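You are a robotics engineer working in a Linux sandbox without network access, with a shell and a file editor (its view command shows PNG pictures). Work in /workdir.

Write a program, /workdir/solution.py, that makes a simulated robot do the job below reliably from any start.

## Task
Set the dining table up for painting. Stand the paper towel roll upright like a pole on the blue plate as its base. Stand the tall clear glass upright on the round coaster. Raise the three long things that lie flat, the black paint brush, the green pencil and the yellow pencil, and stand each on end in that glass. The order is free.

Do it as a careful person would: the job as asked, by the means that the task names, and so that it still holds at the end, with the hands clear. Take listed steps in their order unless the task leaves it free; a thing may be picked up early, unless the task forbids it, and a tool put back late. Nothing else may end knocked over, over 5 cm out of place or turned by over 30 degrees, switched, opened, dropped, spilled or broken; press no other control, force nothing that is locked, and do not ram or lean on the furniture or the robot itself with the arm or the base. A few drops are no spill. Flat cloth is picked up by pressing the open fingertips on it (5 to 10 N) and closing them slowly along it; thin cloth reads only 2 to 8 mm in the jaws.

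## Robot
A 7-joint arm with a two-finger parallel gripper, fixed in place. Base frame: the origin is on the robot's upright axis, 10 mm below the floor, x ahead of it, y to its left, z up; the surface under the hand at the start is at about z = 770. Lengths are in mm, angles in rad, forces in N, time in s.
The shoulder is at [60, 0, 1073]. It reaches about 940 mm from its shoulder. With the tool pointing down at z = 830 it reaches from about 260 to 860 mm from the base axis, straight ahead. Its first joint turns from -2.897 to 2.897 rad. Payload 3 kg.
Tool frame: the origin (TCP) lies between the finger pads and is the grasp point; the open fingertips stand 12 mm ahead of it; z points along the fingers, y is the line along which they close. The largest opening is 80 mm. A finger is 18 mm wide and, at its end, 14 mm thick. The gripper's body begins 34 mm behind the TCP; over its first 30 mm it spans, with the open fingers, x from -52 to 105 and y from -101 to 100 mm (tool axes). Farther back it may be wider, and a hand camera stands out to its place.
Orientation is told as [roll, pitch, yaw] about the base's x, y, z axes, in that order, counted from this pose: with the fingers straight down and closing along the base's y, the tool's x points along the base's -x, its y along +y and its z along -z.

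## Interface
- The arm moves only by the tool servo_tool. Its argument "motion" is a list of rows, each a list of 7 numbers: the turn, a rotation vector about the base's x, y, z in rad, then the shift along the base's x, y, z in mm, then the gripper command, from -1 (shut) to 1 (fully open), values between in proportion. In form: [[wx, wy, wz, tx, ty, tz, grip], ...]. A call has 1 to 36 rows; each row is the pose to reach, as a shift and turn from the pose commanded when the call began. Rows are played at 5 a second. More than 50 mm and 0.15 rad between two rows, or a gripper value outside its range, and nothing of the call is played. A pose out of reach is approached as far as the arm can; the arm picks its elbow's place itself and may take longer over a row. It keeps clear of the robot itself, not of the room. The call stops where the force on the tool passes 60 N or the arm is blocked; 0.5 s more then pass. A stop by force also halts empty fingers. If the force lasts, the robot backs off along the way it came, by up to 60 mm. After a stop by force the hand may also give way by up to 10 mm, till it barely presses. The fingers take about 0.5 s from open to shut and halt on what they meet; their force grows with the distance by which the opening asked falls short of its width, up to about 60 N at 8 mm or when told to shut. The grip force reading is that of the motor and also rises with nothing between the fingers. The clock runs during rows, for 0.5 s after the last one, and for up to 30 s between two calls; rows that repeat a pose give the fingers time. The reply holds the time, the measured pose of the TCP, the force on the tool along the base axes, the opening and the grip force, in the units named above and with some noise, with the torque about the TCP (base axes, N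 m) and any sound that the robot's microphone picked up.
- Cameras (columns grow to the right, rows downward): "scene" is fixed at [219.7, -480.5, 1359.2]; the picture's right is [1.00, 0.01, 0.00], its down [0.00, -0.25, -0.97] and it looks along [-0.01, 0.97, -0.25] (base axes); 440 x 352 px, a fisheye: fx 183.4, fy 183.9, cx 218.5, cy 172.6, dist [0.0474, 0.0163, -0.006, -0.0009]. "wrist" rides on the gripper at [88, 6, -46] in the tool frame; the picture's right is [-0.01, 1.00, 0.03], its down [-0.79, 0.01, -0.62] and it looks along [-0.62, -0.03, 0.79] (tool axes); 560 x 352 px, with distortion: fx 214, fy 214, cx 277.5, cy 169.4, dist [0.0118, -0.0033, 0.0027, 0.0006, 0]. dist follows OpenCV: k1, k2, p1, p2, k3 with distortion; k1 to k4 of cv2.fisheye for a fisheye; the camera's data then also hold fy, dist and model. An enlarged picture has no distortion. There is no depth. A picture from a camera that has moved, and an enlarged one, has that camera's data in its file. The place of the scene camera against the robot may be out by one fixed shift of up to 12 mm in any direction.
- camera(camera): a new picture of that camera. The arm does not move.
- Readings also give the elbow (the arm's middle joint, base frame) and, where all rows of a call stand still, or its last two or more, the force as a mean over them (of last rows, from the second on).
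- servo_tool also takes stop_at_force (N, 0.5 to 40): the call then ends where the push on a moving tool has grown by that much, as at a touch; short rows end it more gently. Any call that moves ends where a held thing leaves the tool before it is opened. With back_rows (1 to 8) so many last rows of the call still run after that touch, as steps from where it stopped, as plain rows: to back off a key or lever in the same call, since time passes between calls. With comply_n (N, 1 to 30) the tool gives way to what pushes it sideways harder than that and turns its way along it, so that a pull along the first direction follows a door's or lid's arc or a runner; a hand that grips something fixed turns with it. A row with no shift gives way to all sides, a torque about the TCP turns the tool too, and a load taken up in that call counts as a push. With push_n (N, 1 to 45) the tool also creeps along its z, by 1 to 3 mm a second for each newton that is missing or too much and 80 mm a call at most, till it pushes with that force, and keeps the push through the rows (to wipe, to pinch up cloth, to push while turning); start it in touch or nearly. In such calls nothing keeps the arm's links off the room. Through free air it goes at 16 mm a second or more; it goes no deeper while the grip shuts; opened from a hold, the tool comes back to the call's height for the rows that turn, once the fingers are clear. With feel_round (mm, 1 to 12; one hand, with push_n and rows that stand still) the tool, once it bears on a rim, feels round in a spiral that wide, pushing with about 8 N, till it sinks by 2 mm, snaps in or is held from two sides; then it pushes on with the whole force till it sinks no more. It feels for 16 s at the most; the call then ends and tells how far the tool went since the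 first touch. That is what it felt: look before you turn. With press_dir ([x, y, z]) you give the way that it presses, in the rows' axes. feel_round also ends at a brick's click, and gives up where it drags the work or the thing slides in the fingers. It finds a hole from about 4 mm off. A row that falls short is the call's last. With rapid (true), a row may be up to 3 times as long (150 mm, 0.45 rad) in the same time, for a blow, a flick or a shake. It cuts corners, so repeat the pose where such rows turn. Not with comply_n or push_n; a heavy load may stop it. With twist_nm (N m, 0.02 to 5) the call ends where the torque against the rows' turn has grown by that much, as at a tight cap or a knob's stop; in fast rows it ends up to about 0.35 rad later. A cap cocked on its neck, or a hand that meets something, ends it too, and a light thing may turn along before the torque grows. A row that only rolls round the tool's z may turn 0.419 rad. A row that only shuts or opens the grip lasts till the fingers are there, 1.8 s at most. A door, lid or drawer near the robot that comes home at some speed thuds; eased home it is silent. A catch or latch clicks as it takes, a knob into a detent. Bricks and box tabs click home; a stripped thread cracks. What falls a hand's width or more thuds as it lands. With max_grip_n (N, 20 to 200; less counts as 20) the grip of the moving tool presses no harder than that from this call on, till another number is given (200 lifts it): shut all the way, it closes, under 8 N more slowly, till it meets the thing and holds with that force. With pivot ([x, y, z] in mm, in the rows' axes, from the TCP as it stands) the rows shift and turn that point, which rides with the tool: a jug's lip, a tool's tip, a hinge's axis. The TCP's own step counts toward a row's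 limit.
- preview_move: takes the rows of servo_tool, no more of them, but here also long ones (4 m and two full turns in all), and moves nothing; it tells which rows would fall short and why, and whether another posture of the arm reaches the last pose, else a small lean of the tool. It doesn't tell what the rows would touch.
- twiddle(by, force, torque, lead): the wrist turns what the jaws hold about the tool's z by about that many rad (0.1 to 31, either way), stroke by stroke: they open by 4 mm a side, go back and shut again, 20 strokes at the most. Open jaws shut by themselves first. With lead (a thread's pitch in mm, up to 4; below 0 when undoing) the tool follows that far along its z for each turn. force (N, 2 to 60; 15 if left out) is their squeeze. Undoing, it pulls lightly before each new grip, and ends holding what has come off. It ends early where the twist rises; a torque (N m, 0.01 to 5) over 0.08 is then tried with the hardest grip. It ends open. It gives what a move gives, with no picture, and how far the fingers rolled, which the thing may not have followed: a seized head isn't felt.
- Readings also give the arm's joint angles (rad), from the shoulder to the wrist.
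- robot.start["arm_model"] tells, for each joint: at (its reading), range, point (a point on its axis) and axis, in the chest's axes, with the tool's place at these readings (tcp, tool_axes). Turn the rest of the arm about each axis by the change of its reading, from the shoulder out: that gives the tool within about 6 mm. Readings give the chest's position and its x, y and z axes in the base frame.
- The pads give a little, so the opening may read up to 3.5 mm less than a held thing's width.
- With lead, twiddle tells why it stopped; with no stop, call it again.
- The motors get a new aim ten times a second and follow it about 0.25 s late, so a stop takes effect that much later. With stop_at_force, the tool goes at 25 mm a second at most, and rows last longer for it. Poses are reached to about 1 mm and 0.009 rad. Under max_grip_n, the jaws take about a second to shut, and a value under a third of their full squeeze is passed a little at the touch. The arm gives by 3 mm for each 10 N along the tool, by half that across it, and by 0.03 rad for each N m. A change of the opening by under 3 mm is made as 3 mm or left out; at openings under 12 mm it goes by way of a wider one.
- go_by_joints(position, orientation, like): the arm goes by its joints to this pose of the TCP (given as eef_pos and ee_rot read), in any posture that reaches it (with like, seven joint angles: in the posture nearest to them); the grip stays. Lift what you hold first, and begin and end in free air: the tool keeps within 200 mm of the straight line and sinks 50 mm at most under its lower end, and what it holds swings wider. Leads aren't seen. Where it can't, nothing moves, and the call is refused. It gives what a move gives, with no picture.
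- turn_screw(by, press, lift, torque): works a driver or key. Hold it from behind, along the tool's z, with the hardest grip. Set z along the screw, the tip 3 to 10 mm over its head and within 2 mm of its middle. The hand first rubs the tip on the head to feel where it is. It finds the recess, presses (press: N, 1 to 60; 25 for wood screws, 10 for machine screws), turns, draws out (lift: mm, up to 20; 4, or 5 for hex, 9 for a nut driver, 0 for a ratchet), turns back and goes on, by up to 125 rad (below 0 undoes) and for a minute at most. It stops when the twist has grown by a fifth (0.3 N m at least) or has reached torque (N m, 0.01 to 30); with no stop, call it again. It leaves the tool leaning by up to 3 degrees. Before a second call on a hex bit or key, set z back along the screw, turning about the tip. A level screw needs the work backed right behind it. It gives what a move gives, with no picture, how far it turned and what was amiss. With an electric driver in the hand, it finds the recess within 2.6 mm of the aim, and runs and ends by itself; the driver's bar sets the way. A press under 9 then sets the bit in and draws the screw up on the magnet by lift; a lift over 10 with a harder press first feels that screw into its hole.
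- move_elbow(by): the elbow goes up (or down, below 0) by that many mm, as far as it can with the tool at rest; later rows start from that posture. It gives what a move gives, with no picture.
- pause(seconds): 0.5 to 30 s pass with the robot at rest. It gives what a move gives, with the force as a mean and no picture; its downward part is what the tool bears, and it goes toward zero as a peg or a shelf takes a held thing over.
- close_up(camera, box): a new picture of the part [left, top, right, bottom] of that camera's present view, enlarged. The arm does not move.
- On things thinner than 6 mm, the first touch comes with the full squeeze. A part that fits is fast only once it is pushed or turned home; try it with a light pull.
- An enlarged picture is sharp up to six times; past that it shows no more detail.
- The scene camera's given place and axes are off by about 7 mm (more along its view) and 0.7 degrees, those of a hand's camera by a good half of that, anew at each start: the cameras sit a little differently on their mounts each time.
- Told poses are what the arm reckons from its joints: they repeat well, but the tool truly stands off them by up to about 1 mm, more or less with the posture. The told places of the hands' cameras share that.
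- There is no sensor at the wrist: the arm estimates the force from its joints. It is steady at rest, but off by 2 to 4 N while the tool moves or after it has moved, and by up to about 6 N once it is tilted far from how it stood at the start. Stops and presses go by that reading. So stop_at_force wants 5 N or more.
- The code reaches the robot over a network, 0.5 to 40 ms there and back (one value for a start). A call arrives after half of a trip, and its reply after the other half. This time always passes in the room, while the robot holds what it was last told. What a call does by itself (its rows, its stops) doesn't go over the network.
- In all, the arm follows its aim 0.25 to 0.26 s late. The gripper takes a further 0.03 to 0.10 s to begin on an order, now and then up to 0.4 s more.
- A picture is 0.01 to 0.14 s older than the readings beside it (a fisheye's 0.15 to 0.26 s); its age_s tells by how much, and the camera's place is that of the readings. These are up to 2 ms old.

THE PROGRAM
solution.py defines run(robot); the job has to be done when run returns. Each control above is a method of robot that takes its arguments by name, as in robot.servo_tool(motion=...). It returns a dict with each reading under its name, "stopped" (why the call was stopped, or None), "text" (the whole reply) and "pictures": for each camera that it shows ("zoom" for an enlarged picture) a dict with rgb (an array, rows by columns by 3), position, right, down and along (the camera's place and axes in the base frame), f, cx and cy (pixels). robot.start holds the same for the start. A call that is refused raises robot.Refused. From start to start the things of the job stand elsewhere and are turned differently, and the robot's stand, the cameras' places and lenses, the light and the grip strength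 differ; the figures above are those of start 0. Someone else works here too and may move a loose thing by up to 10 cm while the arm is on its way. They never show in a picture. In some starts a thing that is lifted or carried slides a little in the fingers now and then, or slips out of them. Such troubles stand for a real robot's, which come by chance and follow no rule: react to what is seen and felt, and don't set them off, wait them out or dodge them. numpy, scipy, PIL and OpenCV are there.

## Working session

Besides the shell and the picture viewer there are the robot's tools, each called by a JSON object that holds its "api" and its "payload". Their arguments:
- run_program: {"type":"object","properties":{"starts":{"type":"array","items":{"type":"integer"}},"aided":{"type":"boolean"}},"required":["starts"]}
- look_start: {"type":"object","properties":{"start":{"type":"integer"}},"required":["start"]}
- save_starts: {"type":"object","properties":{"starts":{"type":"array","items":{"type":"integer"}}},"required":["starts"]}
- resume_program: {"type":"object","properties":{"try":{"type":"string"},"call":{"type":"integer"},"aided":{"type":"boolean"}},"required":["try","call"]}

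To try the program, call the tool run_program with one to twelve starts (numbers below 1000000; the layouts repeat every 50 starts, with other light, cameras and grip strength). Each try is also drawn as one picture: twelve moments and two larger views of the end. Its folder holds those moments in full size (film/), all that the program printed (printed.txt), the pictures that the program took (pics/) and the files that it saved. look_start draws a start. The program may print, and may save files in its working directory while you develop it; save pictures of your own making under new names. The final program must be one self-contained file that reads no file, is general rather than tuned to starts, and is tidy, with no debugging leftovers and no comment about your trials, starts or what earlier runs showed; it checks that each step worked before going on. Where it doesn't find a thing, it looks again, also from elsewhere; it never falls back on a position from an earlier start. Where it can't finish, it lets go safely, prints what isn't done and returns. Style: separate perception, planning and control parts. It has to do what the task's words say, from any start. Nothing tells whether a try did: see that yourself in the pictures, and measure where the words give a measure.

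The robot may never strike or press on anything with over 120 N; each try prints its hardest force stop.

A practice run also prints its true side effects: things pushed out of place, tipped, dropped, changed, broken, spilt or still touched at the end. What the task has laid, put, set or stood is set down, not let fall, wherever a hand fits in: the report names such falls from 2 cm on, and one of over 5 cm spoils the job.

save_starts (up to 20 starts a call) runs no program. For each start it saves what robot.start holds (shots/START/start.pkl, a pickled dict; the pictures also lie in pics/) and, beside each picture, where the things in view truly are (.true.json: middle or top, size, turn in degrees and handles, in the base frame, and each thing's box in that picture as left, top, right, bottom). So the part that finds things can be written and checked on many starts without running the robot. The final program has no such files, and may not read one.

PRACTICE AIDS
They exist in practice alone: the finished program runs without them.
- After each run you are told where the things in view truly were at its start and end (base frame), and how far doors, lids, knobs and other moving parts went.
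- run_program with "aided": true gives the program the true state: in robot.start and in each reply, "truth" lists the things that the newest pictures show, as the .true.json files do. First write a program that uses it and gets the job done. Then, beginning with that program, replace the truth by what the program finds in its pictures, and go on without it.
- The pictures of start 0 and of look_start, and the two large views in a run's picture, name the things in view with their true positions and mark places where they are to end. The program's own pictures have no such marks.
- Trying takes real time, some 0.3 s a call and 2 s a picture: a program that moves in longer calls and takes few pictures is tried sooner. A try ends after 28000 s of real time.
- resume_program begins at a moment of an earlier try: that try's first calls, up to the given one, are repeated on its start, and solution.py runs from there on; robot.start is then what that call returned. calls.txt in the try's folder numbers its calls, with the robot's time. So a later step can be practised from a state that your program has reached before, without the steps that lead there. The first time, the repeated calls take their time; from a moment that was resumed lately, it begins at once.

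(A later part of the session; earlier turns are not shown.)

```bash
cd /workdir && cat src/3_planning.py
```

```text
# ======================================================================================
# Planning
# ======================================================================================

HEADROOM = 800.0        # the arm stays this near the table top, under the lamp
HEADINGS = np.arange(24) * np.pi / 12
NO_LOAD = np.zeros((0, 4))
OPENING = {ROLL: 76.0, GLASS: 80.0, BRUSH: 72.0, GREEN: 26.0, YELLOW: 26.0}
HOLD_FROM_MIDDLE = {BRUSH: 52.0, GREEN: 68.0, YELLOW: 68.0}
STICK_TILTS = (0.1, 0.3, 0.5, 0.7)
STICK_HOVER = 60.0
CARRY_HEIGHT = 43.0     # of the foot of the roll or glass over the table
# The more the hand leans, the less deep it can grip the roll or glass.
FIRM_TILTS = {ROLL: (0.0, 0.15, 0.3, 0.42), GLASS: (0.1, 0.3, 0.45, 0.6)}
SHALLOW_TILTS = {ROLL: (0.52, 0.6), GLASS: (0.8,)}


class Kinematics:
    """Forward and inverse kinematics of the arm, for many postures at once."""

    def __init__(self, start):
        model = start["arm_model"]
        chest, origin = np.array(start["chest axes"]).T, np.array(start["chest position"])
        self.zero = np.array(model["at"])
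        self.low, self.high = np.array(model["range"]).T
        self.low[1] = max(self.low[1], -1.0)     # the elbow stays off the mast behind it
        self.low[3] = max(self.low[3], 0.55)     # and is never quite stretched
        self.high[3] = min(self.high[3], 2.82)   # or quite folded
        self.points = np.array(model["point"]) @ chest.T + origin
        axes = np.array(model["axis"]) @ chest.T
        self.axes = axes / np.linalg.norm(axes, axis=1, keepdims=True)
        self.tcp = chest @ np.array(model["tcp"]) + origin
        self.tool = Rotation.from_matrix(chest @ np.array(model["tool_axes"]).T).as_matrix()
        self.skew = np.array([np.cross(np.eye(3), axis) for axis in self.axes])

    def forward(self, joints):
        """TCPs, tool axes, and a point on and the direction of each joint's axis."""
        angles = (np.atleast_2d(joints) - self.zero)[:, :, None, None]
        R, t = np.tile(np.eye(3), (len(angles), 1, 1)), np.zeros((len(angles), 3))
        points, axes = [], []
        for i, K in enumerate(self.skew):
            points.append(R @ self.points[i] + t)
            axes.append(R @ self.axes[i])
            R = R @ (np.eye(3) + np.sin(angles[:, i]) * K + (1 - np.cos(angles[:, i])) * (K @ K))
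            t = points[-1] - R @ self.points[i]
        return R @ self.tcp + t, R @ self.tool, np.stack(points, 1), np.stack(axes, 1)

    def pose(self, joints):
        p, R, _, _ = self.forward(joints)
        return Pose(p[0], R[0])

    def inverse(self, p, R, joints, rounds, relax=0):
        """Postures for the poses, from the seeds `joints`, and whether they reach them.
        In the first `relax` rounds the spare freedom moves towards an easy posture."""
        q = np.array(np.atleast_2d(joints), float)
        for done in range(rounds + 1):
            tcp, tool, points, axes = self.forward(q)
            error = np.concatenate([(p - tcp) / 500, turn_between(tool, R)], 1)
            if done == rounds:
                break
            Jt = np.concatenate([np.cross(axes, tcp[:, None] - points) / 500, axes], 2)
            J = Jt.transpose(0, 2, 1)
            pull = np.zeros_like(q)
            if done < relax:
                pull = np.clip(0.03 / (q - self.low) ** 2 - 0.03 / (self.high - q) ** 2, -.3, .3)
                pull[:, 2] -= 0.3 * q[:, 2]
            wanted = error[..., None] - J @ pull[..., None]
            step = pull + (Jt @ np.linalg.solve(J @ Jt + 5e-4 * np.eye(6), wanted))[..., 0]
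            step *= 0.4 / np.maximum(np.abs(step).max(1, keepdims=True), 0.4)
            q = np.clip(q + step, self.low + 0.07, self.high - 0.07)
        return q, np.linalg.norm(error, axis=1) < 2e-3

    def strain(self, q):
        """How awkward postures are."""
        margin = np.minimum(q - self.low, self.high - q)
        return ((0.12 / np.maximum(margin, 0.02)).sum(-1)
                + 0.3 * np.abs(q[..., 2]) + 0.1 * np.abs(q[..., 4]))


def hand_balls(opening):
    """Balls (x, y, z, radius in the tool frame) that fill out the hand and the wrist."""
    balls = [(0, y, -53, 20) for y in np.linspace(-84, 84, 7)]
    balls += [(0, y, -80, 29) for y in np.linspace(-76, 76, 5)]
    for side in (-1, 1):
        balls += [(0, side * (opening / 2 + 7), 3, 10), (0, side * (opening / 2 + 17), -22, 12),
                  (-8, side * 90, -44, 12), (8, side * 90, -44, 12),
                  (-41, side * 12, -57, 15), (-41, side * 12, -74, 15), (0, side * 65, -118, 28)]
    balls += [(93, 0, -61, 25), (55, 0, -82, 13)]
    balls += [(0, 0, -130, 48), (0, 0, -180, 50), (0, 0, -228, 50)]
    return np.array(balls, float)


def stick_balls(name, pose):
    """Balls that fill out a stick with that pose."""
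    radius = HEIGHT[name] / 2
    along = np.linspace(-1, 1, 17) * (LENGTH[name] / 2 - radius)
    rows = [0 * along]
    if name == BRUSH:
        rows += [side * (np.interp(along, *BRUSH_OUTLINE.T) - radius) for side in (-1, 1)]
    centres = np.vstack([np.column_stack([along, across, 0 * along]) for across in rows])
    return np.column_stack([pose.to_base(centres), np.full(len(centres), radius)])


class Obstacles:
    """The room round the arm: the table top, the headroom and upright columns for the things.
    A tall thing that has not been found yet may stand anywhere."""

    def __init__(self, world, without=()):
        self.ceiling = world.table + HEADROOM
        self.floor = world.table + max(HEIGHT[name] * (name not in world.things)
                                       for name in (ROLL, GLASS))
        columns = [(SHOULDER[0], SHOULDER[1], 110.0, SHOULDER[2] + 60)]
        for name, thing in world.things.items():
            if name in without:
                continue
            top = world.top_of(name)
            if name == BRUSH:
                columns += [(*(top + s * level(thing.heading))[:2],
                             np.interp(s, *BRUSH_OUTLINE.T) + 2, top[2])
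                            for s in np.linspace(-100, 100, 13)]
            elif name in PENCILS:
                columns += [(*(top + s * level(thing.heading))[:2], 5.0, top[2])
                            for s in np.linspace(-82, 82, 15)]
            else:
                columns.append((*top[:2], RADIUS[name] + 1, top[2] + 4 * (name == PLATE)))
            if name == GLASS:
                floor = world.foot_of(GLASS)[2] + GLASS_FLOOR
                columns += [(*thing.xy, SPREAD[stick], floor + LENGTH[stick])
                            for stick in world.standing]
        self.columns = np.array(columns)

    def gap_to_things(self, centres, radii, columns=None):
        """Least gap of each set of balls (sets x balls x 3)."""
        x, y, radius, top = (self.columns if columns is None else columns).T
        across = np.hypot(centres[..., 0, None] - x, centres[..., 1, None] - y) - radius
        above = centres[..., 2, None] - top
        gaps = (np.hypot(np.maximum(across, 0), np.maximum(above, 0))
                + np.minimum(np.maximum(across, above), 0))
        return (gaps.min(-1) - radii).min(-1)

    def gap_to_room(self, centres, radii):
        z = centres[..., 2]
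        return (np.minimum(z - self.floor, self.ceiling - z) - radii).min(-1)

    def hand_gap(self, p, R, balls, near_table=False):
        centres = balls[:, :3] @ np.swapaxes(R, -1, -2) + p[:, None]
        gap = self.gap_to_things(centres, balls[:, 3])
        return gap if near_table else np.minimum(gap, self.gap_to_room(centres, balls[:, 3]))

    def arm_gap(self, points, axes):
        elbow, wrist, along, across = points[:, 3], points[:, 5], axes[:, 4], axes[:, 5]
        centres = np.stack([elbow, wrist - 290 * along, wrist - 200 * along,
                            wrist - 110 * along + 55 * across, wrist + 70 * across, wrist], 1)
        radii = np.array([105.0, 80.0, 75.0, 60.0, 62.0, 62.0])
        gap = self.gap_to_room(centres, radii)
        if len(self.columns) > 1:
            gap = np.minimum(gap, self.gap_to_things(centres, radii, self.columns[1:]))
        return gap

    def column_gaps(self, places, radius, foot_z):
        """Sideways gaps of an upright column at some places to what it does not pass over."""
        x, y, other, _ = self.columns[self.columns[:, 3] > foot_z - 6].T
        return (np.hypot(places[:, :1] - x, places[:, 1:] - y) - other - radius).min(1)

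    def hidden(self, eye, targets):
        """For each target, whether a thing stands between it and the eye."""
        rays = targets[:, None] + np.linspace(0.1, 1, 16)[:, None] * (eye - targets)[:, None]
        return self.gap_to_things(rays, 0.0) < 0


@dataclass
class Move:
    """Straight legs through `poses`; `joints` is the posture at the first of them."""
    poses: list
    cost: float = 0.0
    heading: float = 0.0
    tilt: float = 0.0
    side: int = 0
    back: float = 0.0
    joints: np.ndarray = None


def crowding(gap, roomy=35.0):
    """Cost of passing something by the gap."""
    return np.where(gap < 3.0, np.inf, 4.0 * np.clip(1 - gap / roomy, 0, 1) ** 2)


def stacked(poses):
    return np.array([pose.p for pose in poses]), np.array([pose.R for pose in poses])


def stick_grasp(table, middle, heading, tilt, back):
    """The hand astride a lying stick, `back` from its middle, the fingertips on the table."""
    rise = 12.0 * np.cos(tilt) + 9.0 * np.sin(tilt)
    return Pose(at_height(middle, table + rise) - back * level(heading), hand_axes(heading, tilt))


def held_stick(name, tilt, back):
    """A grasped stick in the tool frame; its own x runs along it, away from the fingers."""
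    tool = stick_grasp(0.0, (0.0, 0.0), 0.0, tilt, back)
    return Pose(tool.to_own(HEIGHT[name] / 2 * UP), tool.R.T)


def column_axis(side):
    """A point of the held roll's or glass's axis, in the tool frame."""
    return np.array([0.0, side * 48.5, 0.0])


def column_grasp(name, top, heading, tilt, side):
    """The hand on the roll's wall, one finger in its core, or across the glass's rim."""
    R = hand_axes(heading, tilt)
    if name == ROLL:
        depth = np.interp(abs(tilt), [0, 0.35, 0.6], [16, 12, 7])
        return Pose(top - R @ column_axis(side) - depth * UP, R)
    depth = np.interp(abs(tilt), [0, 0.35, 0.6, 0.8], [20, 17, 11, 7])
    return Pose(top - depth * UP, R)


class Planner:
    """Chooses grasps, viewpoints and ways that the arm reaches without touching anything."""

    def __init__(self, kinematics, camera_mount):
        self.kin = kinematics
        self.mount = camera_mount
        self.random = np.random.default_rng(0)

    # ---- judging moves -------------------------------------------------------------------

    def ranked(self, moves, obstacles, balls, near=(), near_table=False):
        """The moves that can be made, with their postures, the cheapest first."""
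        if not moves:
            return []
        stages = [stacked([move.poses[k] for move in moves]) for k in range(len(moves[0].poses))]
        gap = np.min([obstacles.hand_gap(p, R, balls, near_table) for p, R in stages], 0)
        cost = np.array([move.cost for move in moves]) + crowding(gap)
        p, R = stages[-1]
        in_reach = np.linalg.norm(p - 210 * R[:, :, 2] - SHOULDER, axis=1) < 810
        seeds = np.array([(0, 0.3, 0, 1.8, q5, 0.9, q7)
                          for q5 in (-1.3, 0, 1.3) for q7 in (-2.6, 0.8)])
        owner = np.repeat(np.flatnonzero(in_reach & np.isfinite(cost)), len(seeds))
        if not len(owner):
            return []
        q = np.tile(seeds, (len(owner) // len(seeds), 1))
        q[:, 0] = [bearing(place) for place in p[owner]]
        worst = np.zeros(len(q))
        for k, (p, R) in enumerate(reversed(stages)):
            q, reached = self.kin.inverse(p[owner], R[owner], q, *((8, 0) if k else (36, 26)))
            _, _, points, axes = self.kin.forward(q)
            here = self.kin.strain(q) + crowding(obstacles.arm_gap(points, axes))
            worst = np.maximum(worst, np.where(reached, here, np.inf))
        total = cost[owner] + worst
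        for posture in near:
            total += 0.12 * np.abs(q - posture).max(1)
        best = {}
        for i in np.argsort(total):
            if np.isfinite(total[i]) and owner[i] not in best:
                best[owner[i]] = replace(moves[owner[i]], cost=float(total[i]), joints=q[i])
        return list(best.values())

    def tracked(self, joints, poses, obstacles):
        """Posture after straight legs through the poses, or None if the arm can't follow."""
        q = np.atleast_2d(joints)
        for pose in steps_along(poses, 40.0, 0.2):
            q, reached = self.kin.inverse(pose.p, pose.R, q, 6)
            _, _, points, axes = self.kin.forward(q)
            if not reached[0] or obstacles.arm_gap(points, axes)[0] < 0:
                return None
        return q[0]

    # ---- ways through free air -----------------------------------------------------------

    def _gaps(self, postures, obstacles, balls):
        p, R, points, axes = self.kin.forward(postures)
        return np.minimum(obstacles.hand_gap(p, R, balls), obstacles.arm_gap(points, axes))

    def _detours(self, joints):
        """Postures above the given one, and with the arm drawn in."""
        pose = self.kin.pose(joints)
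        inwards = np.sign(480 - distance(pose.p, SHOULDER)) * level(bearing(pose.p))
        places = np.array([pose.p + up * UP + back * inwards for up, back in
                           ((40, 0), (100, 0), (180, 40), (60, 120), (280, 120))])
        q, _ = self.kin.inverse(places, pose.R, np.tile(joints, (len(places), 1)), 10)
        folded = np.array([bearing(pose.p), -0.2, 0, 2.0, 0, 1.2, joints[6]])
        return [*q, folded, np.concatenate([folded[:4], joints[4:]]),
                joints - [0, 0.3, 0, 0.2, 0, 0, 0]]

    def way(self, start, goal, obstacles, balls):
        """Postures that lead from start to goal, joined by straight lines in joint space."""
        nodes = np.array([start, goal, *self._detours(start), *self._detours(goal)])
        for margin, extra in ((50.0, 0), (35.0, 18), (20.0, 0), (8.0, 18)):
            scattered = nodes[:extra] + self.random.normal(0, 0.3, (extra, 7))
            nodes = np.vstack([nodes, scattered])
            nodes[2:] = np.clip(nodes[2:], self.kin.low + 0.1, self.kin.high - 0.1)
            path = self._shortest(nodes, margin, obstacles, balls)
            if path:
                return [q for a, b in zip(path, path[1:])
                        for q in self._short_hops(nodes[a], nodes[b])]
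        return None

    def _shortest(self, nodes, margin, obstacles, balls):
        """Numbers of the nodes on the shortest way from node 0 to node 1 that keeps the margin
        (or, near those two, the gap that they have)."""
        at_node = self._gaps(nodes, obstacles, balls)
        usable = {1, *np.flatnonzero(at_node > margin)}
        needed = np.minimum(margin, at_node - 3)
        queue = [(0.0, [0])]
        while queue:
< truncated lines 308-353 >
...hings."""
        obstacles = Obstacles(world)
        moves = []
        for spot in self._bare_places(world, obstacles, 50.0):
            touch = stick_grasp(world.table, spot.xy, spot.heading + np.pi, 0.1, 0.0)
            room = obstacles.column_gaps(spot.xy[None], 0.0, world.table)[0]
            moves.append(Move([touch.raised(STICK_HOVER), touch],
                              abs(distance(spot.xy, SHOULDER) - 540) / 200 - min(room, 160) / 50))
        return self.ranked(moves, obstacles, hand_balls(80), [joints], near_table=True)

    # ---- viewpoints ----------------------------------------------------------------------

    def view_pose(self, target, heading, tilt, reach, aside=0.0):
        """The pose from which the camera sees the target `reach` away, `aside` off its axis."""
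        ray = self.mount.R @ np.array([np.sin(aside), -0.1, np.cos(aside)])
        R = hand_axes(heading, tilt)
        return Pose(target - R @ (self.mount.p + reach * ray / np.linalg.norm(ray)), R)

    def overview(self, world, direction, joints):
        """High views from near the robot outwards."""
        place = at_height(SHOULDER + 400 * level(direction), world.table + 450)
        moves = [Move([Pose(place, hand_axes(direction + np.pi, 0.2))])]
        return self.ranked(moves, Obstacles(world), hand_balls(80), [joints])

    def cross_view(self, world, aside, out, heading, tilt, joints):
        """High views of the table, `aside` of its middle's direction and about `out` from the
        shoulder, with the hand turned against that direction by about `heading`."""
        direction = world.table_bearing() + aside
        moves = []
        for nearer, off, lean in itertools.product((0, 80), (-0.3, 0, 0.3), (-0.2, 0, 0.2)):
            target = at_height(SHOULDER + (out - nearer) * level(direction), world.table)
            pose = self.view_pose(target, direction + heading + off, tilt + lean, 500)
            moves.append(Move([pose], nearer / 100 + abs(off) + 3 * abs(lean)))
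        return self.ranked(moves, Obstacles(world), hand_balls(80), [joints])

    def viewpoints(self, world, name, near, load, slanted, unlike):
        """Clear views of a thing's top, slanted or from as steeply above as may be, and from
        other sides than the camera places `unlike`."""
        screens = Obstacles(world, without=set(world.things) - {ROLL, GLASS} | {name})
        target = world.top_of(name)
        rim = circle(RADIUS.get(name, 100.0), 12)
        reach = 330.0 if name not in BASE_OF else 260.0 if slanted else 210.0
        moves = []
        for heading, tilt, aside, farther in itertools.product(
                HEADINGS[::2], (-0.15, 0.0) if slanted else (-0.15, 0.15, 0.45, 0.7),
                (-0.5, 0.5) if len(load) else (0.0,), (1.0, 1.35)):
            pose = self.view_pose(target, heading, tilt, reach * farther, aside)
            eye = pose.to_base(self.mount.p)
            slant = 0.0 if slanted else np.arctan2(distance(eye, target), eye[2] - target[2])
            cost = 2.0 * slant ** 2 + 2.0 * (farther - 1)
            cost += 6.0 * np.sqrt(screens.hidden(eye, target + rim).mean())
            cost += sum(6.0 * max(0.0, 1 - distance(eye, old) / (0.7 * reach)) for old in unlike)
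            moves.append(Move([pose], cost))
        balls = np.vstack([hand_balls(80), load]) + [0, 0, 0, 30]
        return self.ranked(moves, Obstacles(world), balls, near)

    # ---- the roll and the glass ----------------------------------------------------------

    def column_moves(self, world, name, thing, holds, hover, near=()):
        """Ways down onto the roll or glass standing as `thing`, for holds (tilt, side)."""
        top = at_height(thing.xy, world.table + thing.foot + HEIGHT[name])
        easiest = 0.15 if name == ROLL else 0.3
        moves = []
        for heading, (tilt, side) in itertools.product(HEADINGS, holds):
            grasp = column_grasp(name, top, heading, tilt, side)
            moves.append(Move([grasp.raised(hover), grasp], 4.0 * (tilt - easiest) ** 2,
                              heading, tilt, side))
        return self.ranked(moves, Obstacles(world, without=[name]),
                           hand_balls(OPENING[name]), near)

    def column_step(self, world, name, joints):
        """A grasp of the roll or glass and where to carry it, or None.  If it stands partly
        on its base or can't be gripped firmly where it is, it is set on a bare place first."""
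        goal, firm = world.on_base(name), FIRM_TILTS[name]
        pick = not world.overlaps_base(name) and self.column_pick(world, name, goal, firm, joints)
        if pick:
            return pick, goal
        for spot in self.free_spots(world, name, world.things[name].xy)[:24:3]:
            if self.column_pick(world.with_thing(name, spot), name, goal, firm, joints):
                pick = self.column_pick(world, name, spot, firm + SHALLOW_TILTS[name], joints)
                if pick:
                    return pick, spot
        pick = self.column_pick(world, name, goal, firm + SHALLOW_TILTS[name], joints)
        return pick and (pick, goal)

    def column_pick(self, world, name, goal, tilts, joints):
        """A grasp of the roll or glass from which it can be carried to `goal`, or None."""
        holds = list(itertools.product(tilts, (-1, 1) if name == ROLL else (0,)))
        picks = self.column_moves(world, name, world.things[name], holds, 65.0, [joints])
        places = self.column_moves(world, name, goal, holds, 50.0)
        pairs = sorted(((pick.cost + place.cost + 0.4 * abs(pick.joints[6] - place.joints[6]), i)
                        for i, pick in enumerate(picks) for place in places
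                        if (pick.tilt, pick.side) == (place.tilt, place.side)))
        for i in list(dict.fromkeys(i for _, i in pairs))[:8]:
            pick = picks[i]
            held = self.tracked(pick.joints, pick.poses, Obstacles(world, without=[name]))
            if held is None:
                continue
            carry = self.column_carry(world, name, goal, pick, pick.poses[-1], held)
            if carry:
                return replace(pick, cost=pick.cost + carry.cost)
        return None

    def column_carry(self, world, name, goal, hold, start, joints):
        """A low way for the held roll or glass to just above `goal`, if it can be over bare
        table; or None."""
        obstacles = Obstacles(world, without=[name])
        clutter = Obstacles(world, without=[name, BASE_OF[name]])
        balls = hand_balls(OPENING[name])
        axis = column_axis(hold.side)
        origin = start.to_base(axis)[:2]
        middle, span = (origin + goal.xy) / 2, distance(origin, goal.xy)
        vias = [middle] + [middle + radius * level(angle)[:2]
                           for radius in (60, 130, 210, 300) for angle in HEADINGS[::2]]
        options = []
        for place in self.column_moves(world, name, goal, [(hold.tilt, hold.side)], 50.0)[:12]:
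            end = place.poses[-1]
            swing = turn_between(start.R, end.R)
            halfway = turn(swing / 2) @ start.R
            z = end.p[2] - goal.foot + CARRY_HEIGHT
            for via in vias:
                poses = [start, Pose(at_height(start.p, z), start.R),
                         Pose(at_height(via, z) - halfway @ axis, halfway),
                         Pose(at_height(end.p, z), end.R)]
                detour = distance(origin, via) + distance(via, goal.xy) - span
                cost = place.cost + 0.4 * np.linalg.norm(swing) + detour / 150
                options.append((cost, replace(place, poses=poses)))
        best = None
        for cost, move in sorted(options, key=lambda option: option[0]):
            if best and cost >= best.cost:
                break
            p, R = stacked(steps_along(move.poses[1:], 15.0, 0.1))
            column = (p + R @ axis)[:, :2]
            room = obstacles.column_gaps(column, RADIUS[name], world.table + CARRY_HEIGHT).min()
            cost += float(crowding(obstacles.hand_gap(p, R, balls).min()) + crowding(room + 2))
            cost += 0.1 * (clutter.column_gaps(column, RADIUS[name], world.table) < 0).sum()
            if (cost < (best.cost if best else np.inf)
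                    and self.tracked(joints, move.poses, obstacles) is not None):
                best = replace(move, cost=cost)
        return best

    # ---- the long things -----------------------------------------------------------------

    def _stick_grasps(self, world, name, thing, holds, near=()):
        """Ways down onto a stick lying as `thing`, for holds (flip, tilt, way back from its
        middle); the fingers lean along the stick."""
        moves = []
        for flip, tilt, back in holds:
            heading = thing.heading + flip
            grasp = stick_grasp(world.table, thing.xy, heading, tilt, back)
            moves.append(Move([grasp.raised(STICK_HOVER), grasp.raised(35), grasp],
                              2.0 * (tilt - 0.4) ** 2, heading, tilt, back=back))
        return self.ranked(moves, Obstacles(world, without=[name]), hand_balls(OPENING[name]),
                           near, near_table=True)

    def _insertion_costs(self, world, name):
        """For each tilt of the grasp, what it costs to bring the stick into the glass."""
        return {tilt: min((move.cost for move in self.insertions(world, name, tilt)),
                          default=np.inf) for tilt in STICK_TILTS}

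    def stick_pick(self, world, name, joints, then=None):
        """A grasp near the end that will be the top and that suits the glass, or None."""
        then = then or self._insertion_costs(world, name)
        flips = (0.0,) if name == BRUSH else (0.0, np.pi)
        holds = itertools.product(flips, [tilt for tilt in then if np.isfinite(then[tilt])],
                                  [HOLD_FROM_MIDDLE[name]])
        picks = [replace(pick, cost=pick.cost + then[pick.tilt])
                 for pick in self._stick_grasps(world, name, world.things[name], holds, [joints])]
        return min(picks, key=lambda move: move.cost, default=None)

    def stick_shift(self, world, final, name, joints):
        """A grasp anywhere along a hemmed-in stick and a way to lay it down where it can be
        picked up in the world `final`; or None."""
        backs = (-80.0, -50.0, 50.0, 80.0) if name == BRUSH else (-60.0, -30.0, 0.0, 30.0, 60.0)
        thing = world.things[name]
        grasps = self._stick_grasps(world, name, thing,
                                    itertools.product((0.0, np.pi), STICK_TILTS, backs), [joints])
        if not grasps:
            return None
        grasp = min(grasps, key=lambda move: move.cost + abs(move.back) / 100)
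        hold = (grasp.heading - thing.heading, grasp.tilt, grasp.back)
        then = self._insertion_costs(final, name)
        for laid in self.free_spots(world, name, thing.xy)[:40]:
            pick = self.stick_pick(final.with_thing(name, laid), name, joints, then)
            downs = pick and self._stick_grasps(world, name, laid, [hold], [grasp.joints])
            if downs and pick.cost < min(then.values()) + 2.5 and downs[0].cost < 3:
                return grasp, downs[0]
        return None

    def ways_down(self, world, name, hold, joints):
        """Ways to lay a held stick on the bare table."""
        spots = self.free_spots(world, name, self.kin.pose(joints).p)[:20:2]
        moves = [move for spot in spots for move in
                 self._stick_grasps(world, name, spot, [(0.0, hold.tilt, hold.back)], [joints])]
        return sorted(moves, key=lambda move: move.cost)

    def rake(self, world, name, joints):
        """A way to draw a stick that lies crosswise out of reach nearer, or None."""
        thing = world.things[name]
        heading = min((thing.heading + np.pi / 2, thing.heading - np.pi / 2),
                      key=lambda angle: abs(wrapped(angle - bearing(thing.xy))))
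        beyond = 45.0 if name == BRUSH else 24.0
        moves = []
        for tilt, pull in itertools.product((0.2, 0.35, 0.5, 0.65), (70.0, 110.0)):
            down = stick_grasp(world.table, thing.xy, heading, tilt, -beyond)
            drawn = down.shifted(-pull * level(heading))
            moves.append(Move([down.raised(STICK_HOVER), down, drawn],
                              4.0 * tilt - pull / 100, heading, tilt))
        moves = self.ranked(moves, Obstacles(world, without=[name]), hand_balls(80), [joints],
                            near_table=True)
        return moves[0] if moves else None

    def insertions(self, world, name, tilt, near=()):
        """Ways to lower a stick, grasped with `tilt`, onto the glass's floor: high over it,
        at its rim, at its floor, and drawn back.  A pencil is stood against the wall, in line
        with the hand, which leaves the middle free for the flat brush."""
        held = held_stick(name, tilt, HOLD_FROM_MIDDLE[name])
        tip = held.to_base([LENGTH[name] / 2, 0, 0])
        if name == BRUSH:
            lines = [(0.0, 0.0, 0.0, 0.0), (0.0, 9.0, 4.0, 0.3), (np.pi, 9.0, 4.0, 0.3)]
        else:
            lines = [(side + off, 15.0, 26.0, 0.5 * abs(off) + 0.4 * (side == 0))
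                     for side in (0.0, np.pi) for off in (-0.7, 0.0, 0.7)]
        moves = []
        for heading in HEADINGS:
            options = []
            for side, low, high, cost in lines:
                out = level(heading + side)
                lean = (high - low) / (HEIGHT[GLASS] - GLASS_FLOOR)
                R = turn(lean * np.cross(UP, out)) @ hand_axes(heading, tilt - np.pi / 2)
                end = Pose(world.foot_of(GLASS) + GLASS_FLOOR * UP + low * out - R @ tip, R)
                cost += self._tightness(world, name, end, stick_balls(name, held))
                options.append(Move([end.raised(205), end.raised(140), end,
                                     end.shifted(-75 * R[:, 2])], cost, heading, tilt))
            moves += sorted(options, key=lambda move: move.cost)[:2]
        return self.ranked(moves, Obstacles(world, without=[GLASS]), hand_balls(OPENING[name]), near)

    def _tightness(self, world, name, end, load):
        """Cost of how near the hand comes to the glass, and the hand and its load to what
        stands in it, on the way straight down to `end`."""
        glass = Obstacles(replace(world, things={GLASS: world.things[GLASS]}, standing={}))
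        hand = hand_balls(60 if name == BRUSH else 15)
        cost = crowding(glass.gap_to_things(end.to_base(hand[:, :3]), hand[:, 3]), roomy=12.0)
        for other, ends in world.standing.items():
            columns = np.insert(world.foot_of(GLASS) + np.linspace(*ends, 16), 2,
                                20.0 if other == BRUSH else 4.0, axis=1)
            for balls in (hand, load):
                gap = glass.gap_to_things(end.to_base(balls[:, :3]), balls[:, 3], columns)
                cost += 0.15 * np.clip(6.0 - gap, 0.0, 20.0)
        return float(cost)
```

```bash
cd /workdir && cat src/4_control.py src/5_job.py
```

```text
# ======================================================================================
# Control
# ======================================================================================

TOUCH_LEAD = 0.6        # a touch is felt this far before the fingertips' told place


def floats(values):
    return [float(value) for value in values]


class Arm:
    """Moves the hand and the fingers and keeps the last readings."""

    def __init__(self, robot, planner):
        self.robot = robot
        self.planner = planner
        self.reading = robot.start
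        self.aim = self.pose            # the commanded pose, from which rows count
        self.opening = self.width       # the commanded opening
        self.load = NO_LOAD             # balls that fill out a held stick

    @property
    def pose(self):
        return tool_pose(self.reading)

    @property
    def joints(self):
        return np.array(self.reading["joint angles"], float)

    @property
    def width(self):
        return float(self.reading["gripper_width"])

    def _play(self, poses, **options):
        """Plays one row for each pose; True if none of them was cut short."""
        grip = float(np.clip(self.opening / 40 - 1, -1, 1))
        for first in range(0, len(poses), 36):
            part = poses[first:first + 36]
            rows = [floats([*turn_between(self.aim.R, pose.R), *(pose.p - self.aim.p), grip])
                    for pose in part]
            try:
                self.reading = self.robot.servo_tool(motion=rows, **options)
            except self.robot.Refused as refusal:
                raise Trouble(f"a move was refused: {refusal}") from refusal
            if not self._arrived(part[-1]):
                return False
        return True

    def _arrived(self, goal):
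        pose = self.pose
        arrived = (not self.reading["stopped"] and np.linalg.norm(pose.p - goal.p) < 5
                   and np.linalg.norm(turn_between(pose.R, goal.R)) < 0.04)
        kept_axes = np.linalg.norm(turn_between(pose.R, goal.R)) < 0.015
        self.aim = goal if arrived else Pose(pose.p, goal.R if kept_axes else pose.R)
        return arrived

    def follow(self, *poses, speed=150.0):
        """Straight legs through the poses, at `speed` mm/s; True if the last was reached."""
        return self._play(steps_along([self.aim, *poses], speed / 5, 0.1))

    def move(self, *poses, speed=80.0):
        """Straight legs that must not be cut short."""
        if not self.follow(*poses, speed=speed):
            raise Trouble(f"the arm was stopped: {self.reading['stopped']}")

    def feel(self, *poses, force=5.0):
        """Goes slowly through the poses, most slowly to the last; True if it met something."""
        *first, last = self.aim, *poses
        steps = steps_along(first, 5.0, 0.1) + steps_along([first[-1], last], 3.0, 0.1)
        return not self._play(steps, stop_at_force=force)

    def touch_down(self, goal, spare):
        """Goes to `goal` and up to `spare` below it till it bears on something.  Returns how
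        high over `goal` it did, or None.  An early stop has to come twice to count."""
        stopped_at = None
        for _ in range(5):
            close = goal.raised(min(15.0, self.aim.p[2] - goal.p[2]))
            if not self.feel(close, goal.raised(-spare)):
                return None
            height = self.pose.p[2] - goal.p[2]
            if height < 2.5 or (stopped_at is not None and stopped_at - height < 2.0):
                break
            stopped_at = height
            self.follow(self.aim.raised(3))
        return float(height)

    def open_to(self, opening):
        if opening != self.opening:
            self.opening = opening
            self._play([self.aim] * 2)

    def grip(self, force):
        self.opening = 0.0
        self._play([self.aim] * 3, max_grip_n=force)

    def holds_something(self):
        """Whether the shut fingers, once they have come to rest, stand apart."""
        self.reading = self.robot.pause(seconds=1.0)
        return self.opening == 0.0 and self.width > 2.5

    def travel(self, world, moves):
        """Goes through free air to the beginning of the first move to which there is a way,
        and returns that move."""
        balls = np.vstack([hand_balls(self.width), self.load])
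        for move in moves[:6]:
            way = self.planner.way(self.joints, move.joints, Obstacles(world), balls)
            if way:
                if not all(map(self._swing_to, way)):
                    raise Trouble(f"the arm was stopped: {self.reading['stopped']}")
                return move
        raise Trouble("the arm has no free way")

    def _swing_to(self, joints):
        """One move in joint space; True if it arrived."""
        kin = self.planner.kin
        goal = kin.pose(joints)
        angles = Rotation.from_matrix(goal.R @ TOOL_AT_ZERO).as_euler("xyz")
        try:
            self.reading = self.robot.go_by_joints(
                position=floats(goal.p), orientation=floats(angles), like=floats(joints))
        except self.robot.Refused:
            return self.follow(*map(kin.pose, np.linspace(self.joints, joints, 12)[1:]))
        return self._arrived(goal)


# ======================================================================================
# The job
# ======================================================================================

OVERVIEWS = np.radians([-70, -35, 0, 35, 70])
# Further views of the table, as arguments of Planner.cross_view; the first three cover most.
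CROSS_VIEWS = [(-0.35, 640, -np.pi / 2, 0.45), (0.0, 700, 0.0, 0.75), (0.35, 640, np.pi / 2, 0.45),
               (0.6, 780, 0.0, 0.9), (0.0, 420, np.pi, 0.45), (-0.6, 780, 0.0, 0.9),
               (-0.9, 520, 0.0, 0.6), (0.9, 520, 0.0, 0.6)]
CENTRED = {ROLL: 15.0, GLASS: 10.0}     # how far each may stand off the middle of its base
HELD_WIDTH = {ROLL: (46, 64), GLASS: (65, 74), BRUSH: (45, 56), GREEN: (3, 10), YELLOW: (3, 10)}
TRIES, ROUNDS = 4, 3


class Scout:
    """Carries the camera about and keeps what is known of the table up to date."""

    def __init__(self, arm, eyes, planner, world):
        self.arm, self.eyes, self.planner, self.world = arm, eyes, planner, world

    # ---- taking views --------------------------------------------------------------------

    def _past_hand(self, view):
        solids, load = hand_solids(self.arm.width), self.arm.load
        if len(load):
            corners = np.array(list(itertools.product((-1.5, 1.5), repeat=3)))
            solids.append((load[:, None, :3] + load[:, None, 3:] * corners).reshape(-1, 3))
        return view.without([self.arm.pose.to_base(solid) for solid in solids])

    def wide_views(self):
        return [self._past_hand(view) for view in self.eyes.quarters()]

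    def view_of(self, name, spare=35.0):
        """An enlarged view of a thing's known place, from where the camera is."""
        world = self.world
        points = world.top_of(name) + circle(RADIUS.get(name, 100.0) + spare)
        if name == GLASS:
            points = np.vstack([points, world.solid_of(GLASS, 20.0)])
        return self._past_hand(self.eyes.aimed_at(self.arm.pose, points))

    def look_at(self, name, near=(), slanted=False, unlike=()):
        """Goes where a thing's known place is seen well, and otherwise than in the views
        `unlike`, if it can be with a posture like those in `near`."""
        self.arm.travel(self.world, self.planner.viewpoints(
            self.world, name, [self.arm.joints, *near], self.arm.load, slanted,
            [view.pose.p for view in unlike]))
        return self.view_of(name)

    def _views_from(self, moves):
        try:
            self.arm.travel(self.world, moves)
        except Trouble:
            return []
        return self.wide_views()

    def _cross_views(self, place):
        return self._views_from(self.planner.cross_view(self.world, *place, self.arm.joints))

    # ---- the table -----------------------------------------------------------------------

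    def _calibrate(self, views, table, doubt):
        result = calibrate(views, table, doubt)
        if result is None:
            raise Trouble("the table was not found")
        self.world.table, self.world.outline, self.eyes.correction = result

    def _felt_table(self):
        """The table's height by touch, or None."""
        arm, world = self.arm, self.world
        moves = self.planner.table_touches(world, arm.joints)
        for _ in range(3):
            above, touch = arm.travel(world, moves).poses
            height = arm.touch_down(touch, 18.0)
            arm.move(above)
            if height is not None and height < 12.0:
                return world.table + height - TOUCH_LEAD
            moves = [move for move in moves if distance(move.poses[0].p, above.p) > 100]
        return None

    def survey(self):
        """Finds the table, how the camera truly sits, and the things."""
        world, views = self.world, []
        for direction in OVERVIEWS[::-1 if bearing(self.arm.pose.p) > 0 else 1]:
            views += self._views_from(self.planner.overview(world, direction, self.arm.joints))
        self._calibrate(views, ROUGH_TABLE, 15.0)
        for place in CROSS_VIEWS[:3]:
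            views += self._cross_views(place)
        self._calibrate(views, ROUGH_TABLE, 15.0)
        for name in (ROLL, GLASS, PLATE, COASTER, *STICKS):
            thing = find_on_table(views, world, name)
            if thing:
                world.things[name] = thing
            if not thing or name in BASE_OF:
                attempt(self.locate, name)
        table = self._felt_table()
        if table is not None:
            self._calibrate(views, table, 0.3)

    # ---- finding things ------------------------------------------------------------------

    def _search_table(self, name):
        views = []
        for place in CROSS_VIEWS:
            views += self._cross_views(place)
            thing = views and find_on_table(views, self.world, name)
            if thing:
                return thing
        raise Trouble(f"the {name} was not found")

    def locate(self, name, near=(), slanted=False):
        """Finds a thing's exact place, and returns the view that shows it there."""
        world, misses = self.world, []
        if name not in world.things:
            world.things[name] = self._search_table(name)
        for _ in range(6):
            last = world.things[name]
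            view = self.look_at(name, near, slanted, misses)
            thing = find_near([view], world, name, 110.0)
            if thing and distance(thing.xy, last.xy) < 25.0:
                world.things[name] = thing
                return view
            thing = thing or find_near(self.wide_views(), world, name, 200.0)
            if not thing or distance(thing.xy, last.xy) < 25.0:
                misses.append(view)
            if len(misses) == 3:
                thing, misses = self._search_table(name), []
            world.things[name] = thing or last
        raise Trouble(f"the {name} was not seen clearly")

    def confirm(self, name):
        if not still_there(self.view_of(name), self.world, name):
            raise Trouble(f"the {name} is no longer where it was")

    def base_has_moved(self, name):
        """Whether the base of the carried roll or glass is clearly seen in another place."""
        world, base = self.world, BASE_OF[name]
        last = world.things[base]
        lifted = world.with_thing(name, replace(world.things[name], foot=CARRY_HEIGHT))
        fit, thing = search([self.view_of(base, 110.0)], lifted, base, last.xy, 130.0)
        if fit > 1.15 * GOOD_FIT and distance(thing.xy, last.xy) > 9.0:
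            world.things[base] = thing
        return world.things[base] is not last

    # ---- judging the result --------------------------------------------------------------

    def stands_on_base(self, name):
        """Looks at the roll or the glass and at its base."""
        world, base = self.world, BASE_OF[name]
        self.locate(base, slanted={name, base} <= set(world.things) and world.overlaps_base(name))
        view = self.locate(name)
        centred = world.off_base(name) < CENTRED[name]
        thing = replace(world.things[name], foot=SEAT[base] * world.overlaps_base(name))
        if world.overlaps_base(name) and not centred:
            thing = find_with_height([view, self.look_at(name, unlike=[view])], world, name) or thing
        world.things[name] = thing
        return centred

    def look_into_glass(self):
        """Finds out which of the sticks that have left the table stand in the glass, and how."""
        world, views = self.world, []
        for _ in range(4):
            views.append(self.look_at(GLASS, slanted=True, unlike=views))
            found = {name: search_in_glass(views[-2:], world, name)
                     for name in STICKS if name not in world.things}
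            if len(views) > 1 and all(fit > IN_GLASS_FIT for fit, _ in found.values()):
                break
        world.standing = {name: ends for name, (fit, ends) in found.items() if fit > IN_GLASS_FIT}

    def stands_in_glass(self, name):
        if name not in self.world.things:
            self.look_into_glass()
        return name in self.world.standing


def attempt(step, *arguments):
    """The result of a step, or None after trouble, which is printed."""
    try:
        return step(*arguments)
    except Trouble as trouble:
        print(*arguments, trouble, sep=": ")
        return None


class Job:
    """Moves the things, checks each step and tries again where one went wrong."""

    def __init__(self, robot):
        eyes = Eyes(robot)
        self.world = World(ROUGH_TABLE)
        self.planner = Planner(Kinematics(robot.start), eyes.mount)
        self.arm = Arm(robot, self.planner)
        self.scout = Scout(self.arm, eyes, self.planner, self.world)
        self.hold = None        # the grasp by which a thing has been lifted

    # ---- gripping and letting go ---------------------------------------------------------

    def _approach(self, name, pick):
        self.arm.open_to(OPENING[name])
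        self.arm.travel(self.world, [pick])
        self.scout.confirm(name)

    def _check_width(self, least, most):
        if not least < self.arm.width < most:
            raise Trouble(f"the fingers stand {self.arm.width:.0f} mm apart")

    def _release(self, name):
        """Lets go in two stages, so that the thing settles between the fingers."""
        width = self.arm.width
        for more in (6.0, 14.0):
            self.arm.open_to(min(width + more, OPENING[name]))
        self.hold, self.arm.load = None, NO_LOAD

    def _withdraw(self):
        self.arm.follow(self.arm.aim.raised(STICK_HOVER), speed=60.0)
        self.arm.open_to(80.0)

    def recover(self, name):
        """Sets down what is still held and takes the hand out of the way."""
        arm = self.arm
        if self.hold and name in STICKS and arm.holds_something():
            arm.follow(arm.aim.raised(STICK_HOVER))
            attempt(lambda: self._lay_stick(
                name, self.planner.ways_down(self.world, name, self.hold, arm.joints)))
        if arm.holds_something():
            if self.hold:
                arm.touch_down(arm.aim, arm.aim.p[2] - self.world.table)
            self._release(name)
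        self.hold, arm.load = None, NO_LOAD
        self._withdraw()

    # ---- the roll and the glass ----------------------------------------------------------

    def _take_column(self, name, pick):
        self._approach(name, pick)
        met = self.arm.touch_down(pick.poses[-1], 0.0)
        if met is not None and met > 3.0:
            raise Trouble("the fingers met something on their way down")
        if name == GLASS:
            self.scout.confirm(name)
        self.arm.grip(35.0)
        self._check_width(*HELD_WIDTH[name])
        self.hold = pick

    def _carry_column(self, name, goal):
        """Brings the held roll or glass over `goal`; False if there is no way."""
        arm, world = self.arm, self.world
        carry = self.planner.column_carry(world, name, goal, self.hold, arm.aim, arm.joints)
        if not carry:
            return False
        try:
            arm.move(carry.poses[1], speed=50.0)
            self._check_width(*HELD_WIDTH[name])
            arm.move(*carry.poses[2:], speed=100.0)
            self._check_width(*HELD_WIDTH[name])
        finally:
            world.things[name] = Thing(arm.pose.to_base(column_axis(self.hold.side))[:2])
        return True

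    def _set_column(self, name, goal):
        """Lowers the roll or glass and lets go if it bears at the height of `goal`."""
        height = self.arm.touch_down(self.arm.aim.raised(goal.foot - CARRY_HEIGHT), 10.0)
        self._check_width(*HELD_WIDTH[name])
        on_rim = HEIGHT[PLATE] - SEAT[PLATE] - 2.0
        if height is None or not -4.0 < height < (on_rim if name == ROLL and goal.foot else 14.0):
            print(f"{name}: it does not bear where it should")
            return False
        self._release(name)
        self.world.things[name] = goal
        self._withdraw()
        return True

    def move_column(self, name):
        """Takes the roll or the glass onto its base, or else to a better place."""
        world = self.world
        step = self.planner.column_step(world, name, self.arm.joints)
        if not step or (name == GLASS and world.standing):
            raise Trouble("no grasp brings it onto its base")
        pick, goal = step
        goals = [goal, *self.planner.free_spots(world, name, world.things[name].xy)[:18:3]]
        self._take_column(name, pick)
        while goals:
            goal = goals.pop(0)
            if not self._carry_column(name, goal):
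                continue
            if goal.foot and self.scout.base_has_moved(name):
                goals.insert(0, world.on_base(name))
            elif self._set_column(name, goal):
                return
        raise Trouble("no place to set it down")

    # ---- the long things -----------------------------------------------------------------

    def _fingers_to_table(self, pose):
        height = self.arm.touch_down(pose, 8.0)
        if height is None or height > 4.5:
            raise Trouble("the fingers did not come down on the table")
        self.arm.move(self.arm.aim.raised(0.4))

    def _take_stick(self, name, pick):
        arm, world = self.arm, self.world
        self._approach(name, pick)
        self._fingers_to_table(pick.poses[-1])
        arm.grip(50.0)
        least, most = HELD_WIDTH[name]
        limits = least if pick.back == HOLD_FROM_MIDDLE[name] else 3.0, most
        self._check_width(*limits)
        end_for_end = turn([0, 0, world.things.pop(name).heading - pick.heading])
        held = held_stick(name, pick.tilt, pick.back).carrying(Pose(np.zeros(3), end_for_end))
        self.hold, arm.load = pick, stick_balls(name, held)
        arm.move(pick.poses[0])
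        self._check_width(*limits)

    def _lay_stick(self, name, moves):
        self.arm.touch_down(self.arm.travel(self.world, moves).poses[-1], 8.0)
        self._release(name)
        self._withdraw()

    def shift_stick(self, name, final):
        """Lays a hemmed-in stick where it can be picked up in the world `final`, or draws one
        that is out of reach nearer."""
        arm, world = self.arm, self.world
        shift = self.planner.stick_shift(world, final, name, arm.joints)
        if shift:
            self._take_stick(name, shift[0])
            self._lay_stick(name, shift[1:])
            middle = arm.pose.p + shift[1].back * level(shift[1].heading)
        else:
            rake = self.planner.rake(world, name, arm.joints)
            if not rake:
                raise Trouble("it is out of the hand's reach")
            _, down, drawn = arm.travel(world, [rake]).poses
            self._fingers_to_table(down)
            arm.feel(arm.aim.raised(1.0), arm.aim.shifted(drawn.p - down.p + UP), force=12.0)
            self._withdraw()
            middle = arm.pose.p - 20.0 * level(rake.heading)
        world.things[name] = Thing(middle[:2])
        self.scout.locate(name)

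    def make_room(self, name):
        """Moves a stick away from where the roll or the glass would hem it in."""
        def blocked():
            final = self.world.with_placed(ROLL).with_placed(GLASS).with_upright(GREEN)
            return not self.planner.stick_pick(final, name, self.arm.joints) and final

        if name not in self.world.things or blocked():
            self.scout.locate(name)
            if blocked():
                self.shift_stick(name, blocked())

    def _insert(self, name):
        """Lowers the held stick into the glass and lets go once it stands on its floor."""
        arm, world = self.arm, self.world
        moves = self.planner.insertions(world, name, self.hold.tilt)
        self.scout.locate(GLASS, [move.joints for move in moves[:1]])
        moves = self.planner.insertions(world, name, self.hold.tilt, [arm.joints])
        for _ in range(3):
            move = arm.travel(world, moves)
            above, _, end, away = move.poses
            height = arm.touch_down(end, 10.0)
            self._check_width(*HELD_WIDTH[name])
            if height is not None and height < 17.0:
                arm.move(arm.aim.raised(0.5))
                self._release(name)
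                world.standing = world.with_upright(name).standing
                arm.move(arm.aim.shifted(away.p - end.p), speed=60.0)
                self._withdraw()
                return
            print(f"{name}: it did not come down on the glass's floor")
            arm.move(above)
            moves = [other for other in moves if other is not move]
        raise Trouble("it does not go into the glass")

    def move_stick(self, name):
        """Takes a stick into the glass, or else to a better place."""
        self.scout.locate(name)
        pick = self.planner.stick_pick(self.world, name, self.arm.joints)
        if pick:
            self._take_stick(name, pick)
            self._insert(name)
        else:
            self.shift_stick(name, self.world)

    # ---- the whole -----------------------------------------------------------------------

    def _carefully(self, step, name):
        """Runs a step that touches things; True if it went through."""
        try:
            step(name)
        except Trouble as trouble:
            print(f"{name}: {trouble}")
            attempt(self.recover, name)
            return False
        return True

    def achieve(self, name):
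        """Moves a thing till it is seen to stand where it should; True if it does."""
        stands, move = ((self.scout.stands_in_glass, self.move_stick) if name in STICKS
                        else (self.scout.stands_on_base, self.move_column))
        for tries in range(TRIES + 1):
            done = attempt(stands, name)
            if done or done is None or tries == TRIES:
                return bool(done)
            self._carefully(move, name)

    def undone(self):
        """What does not stand where it should, after a new look at everything."""
        columns = [name for name in BASE_OF if not attempt(self.scout.stands_on_base, name)]
        if self.world.standing:
            attempt(self.scout.look_into_glass)
        return columns + [name for name in STICKS if name not in self.world.standing]

    def work(self):
        """Does the job and returns the things that it could not bring to their places."""
        todo = [ROLL, GLASS, *STICKS]
        attempt(self.scout.survey)
        if self.world.outline is None:
            return todo
        if set(RADIUS) <= set(self.world.things):
            for name in STICKS:
                any(self._carefully(self.make_room, name) for _ in range(TRIES))
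        for rounds_left in reversed(range(ROUNDS)):
            for name in todo:
                if name in STICKS and GLASS not in self.world.things:
                    break
                if not self.achieve(name) and name == GLASS and rounds_left:
                    break
            todo = self.undone()
            if not todo:
                break
        return todo


def run(robot):
    undone = Job(robot).work()
    print("Not in place: " + ", ".join(undone) if undone else "The table is set up for painting.")
```

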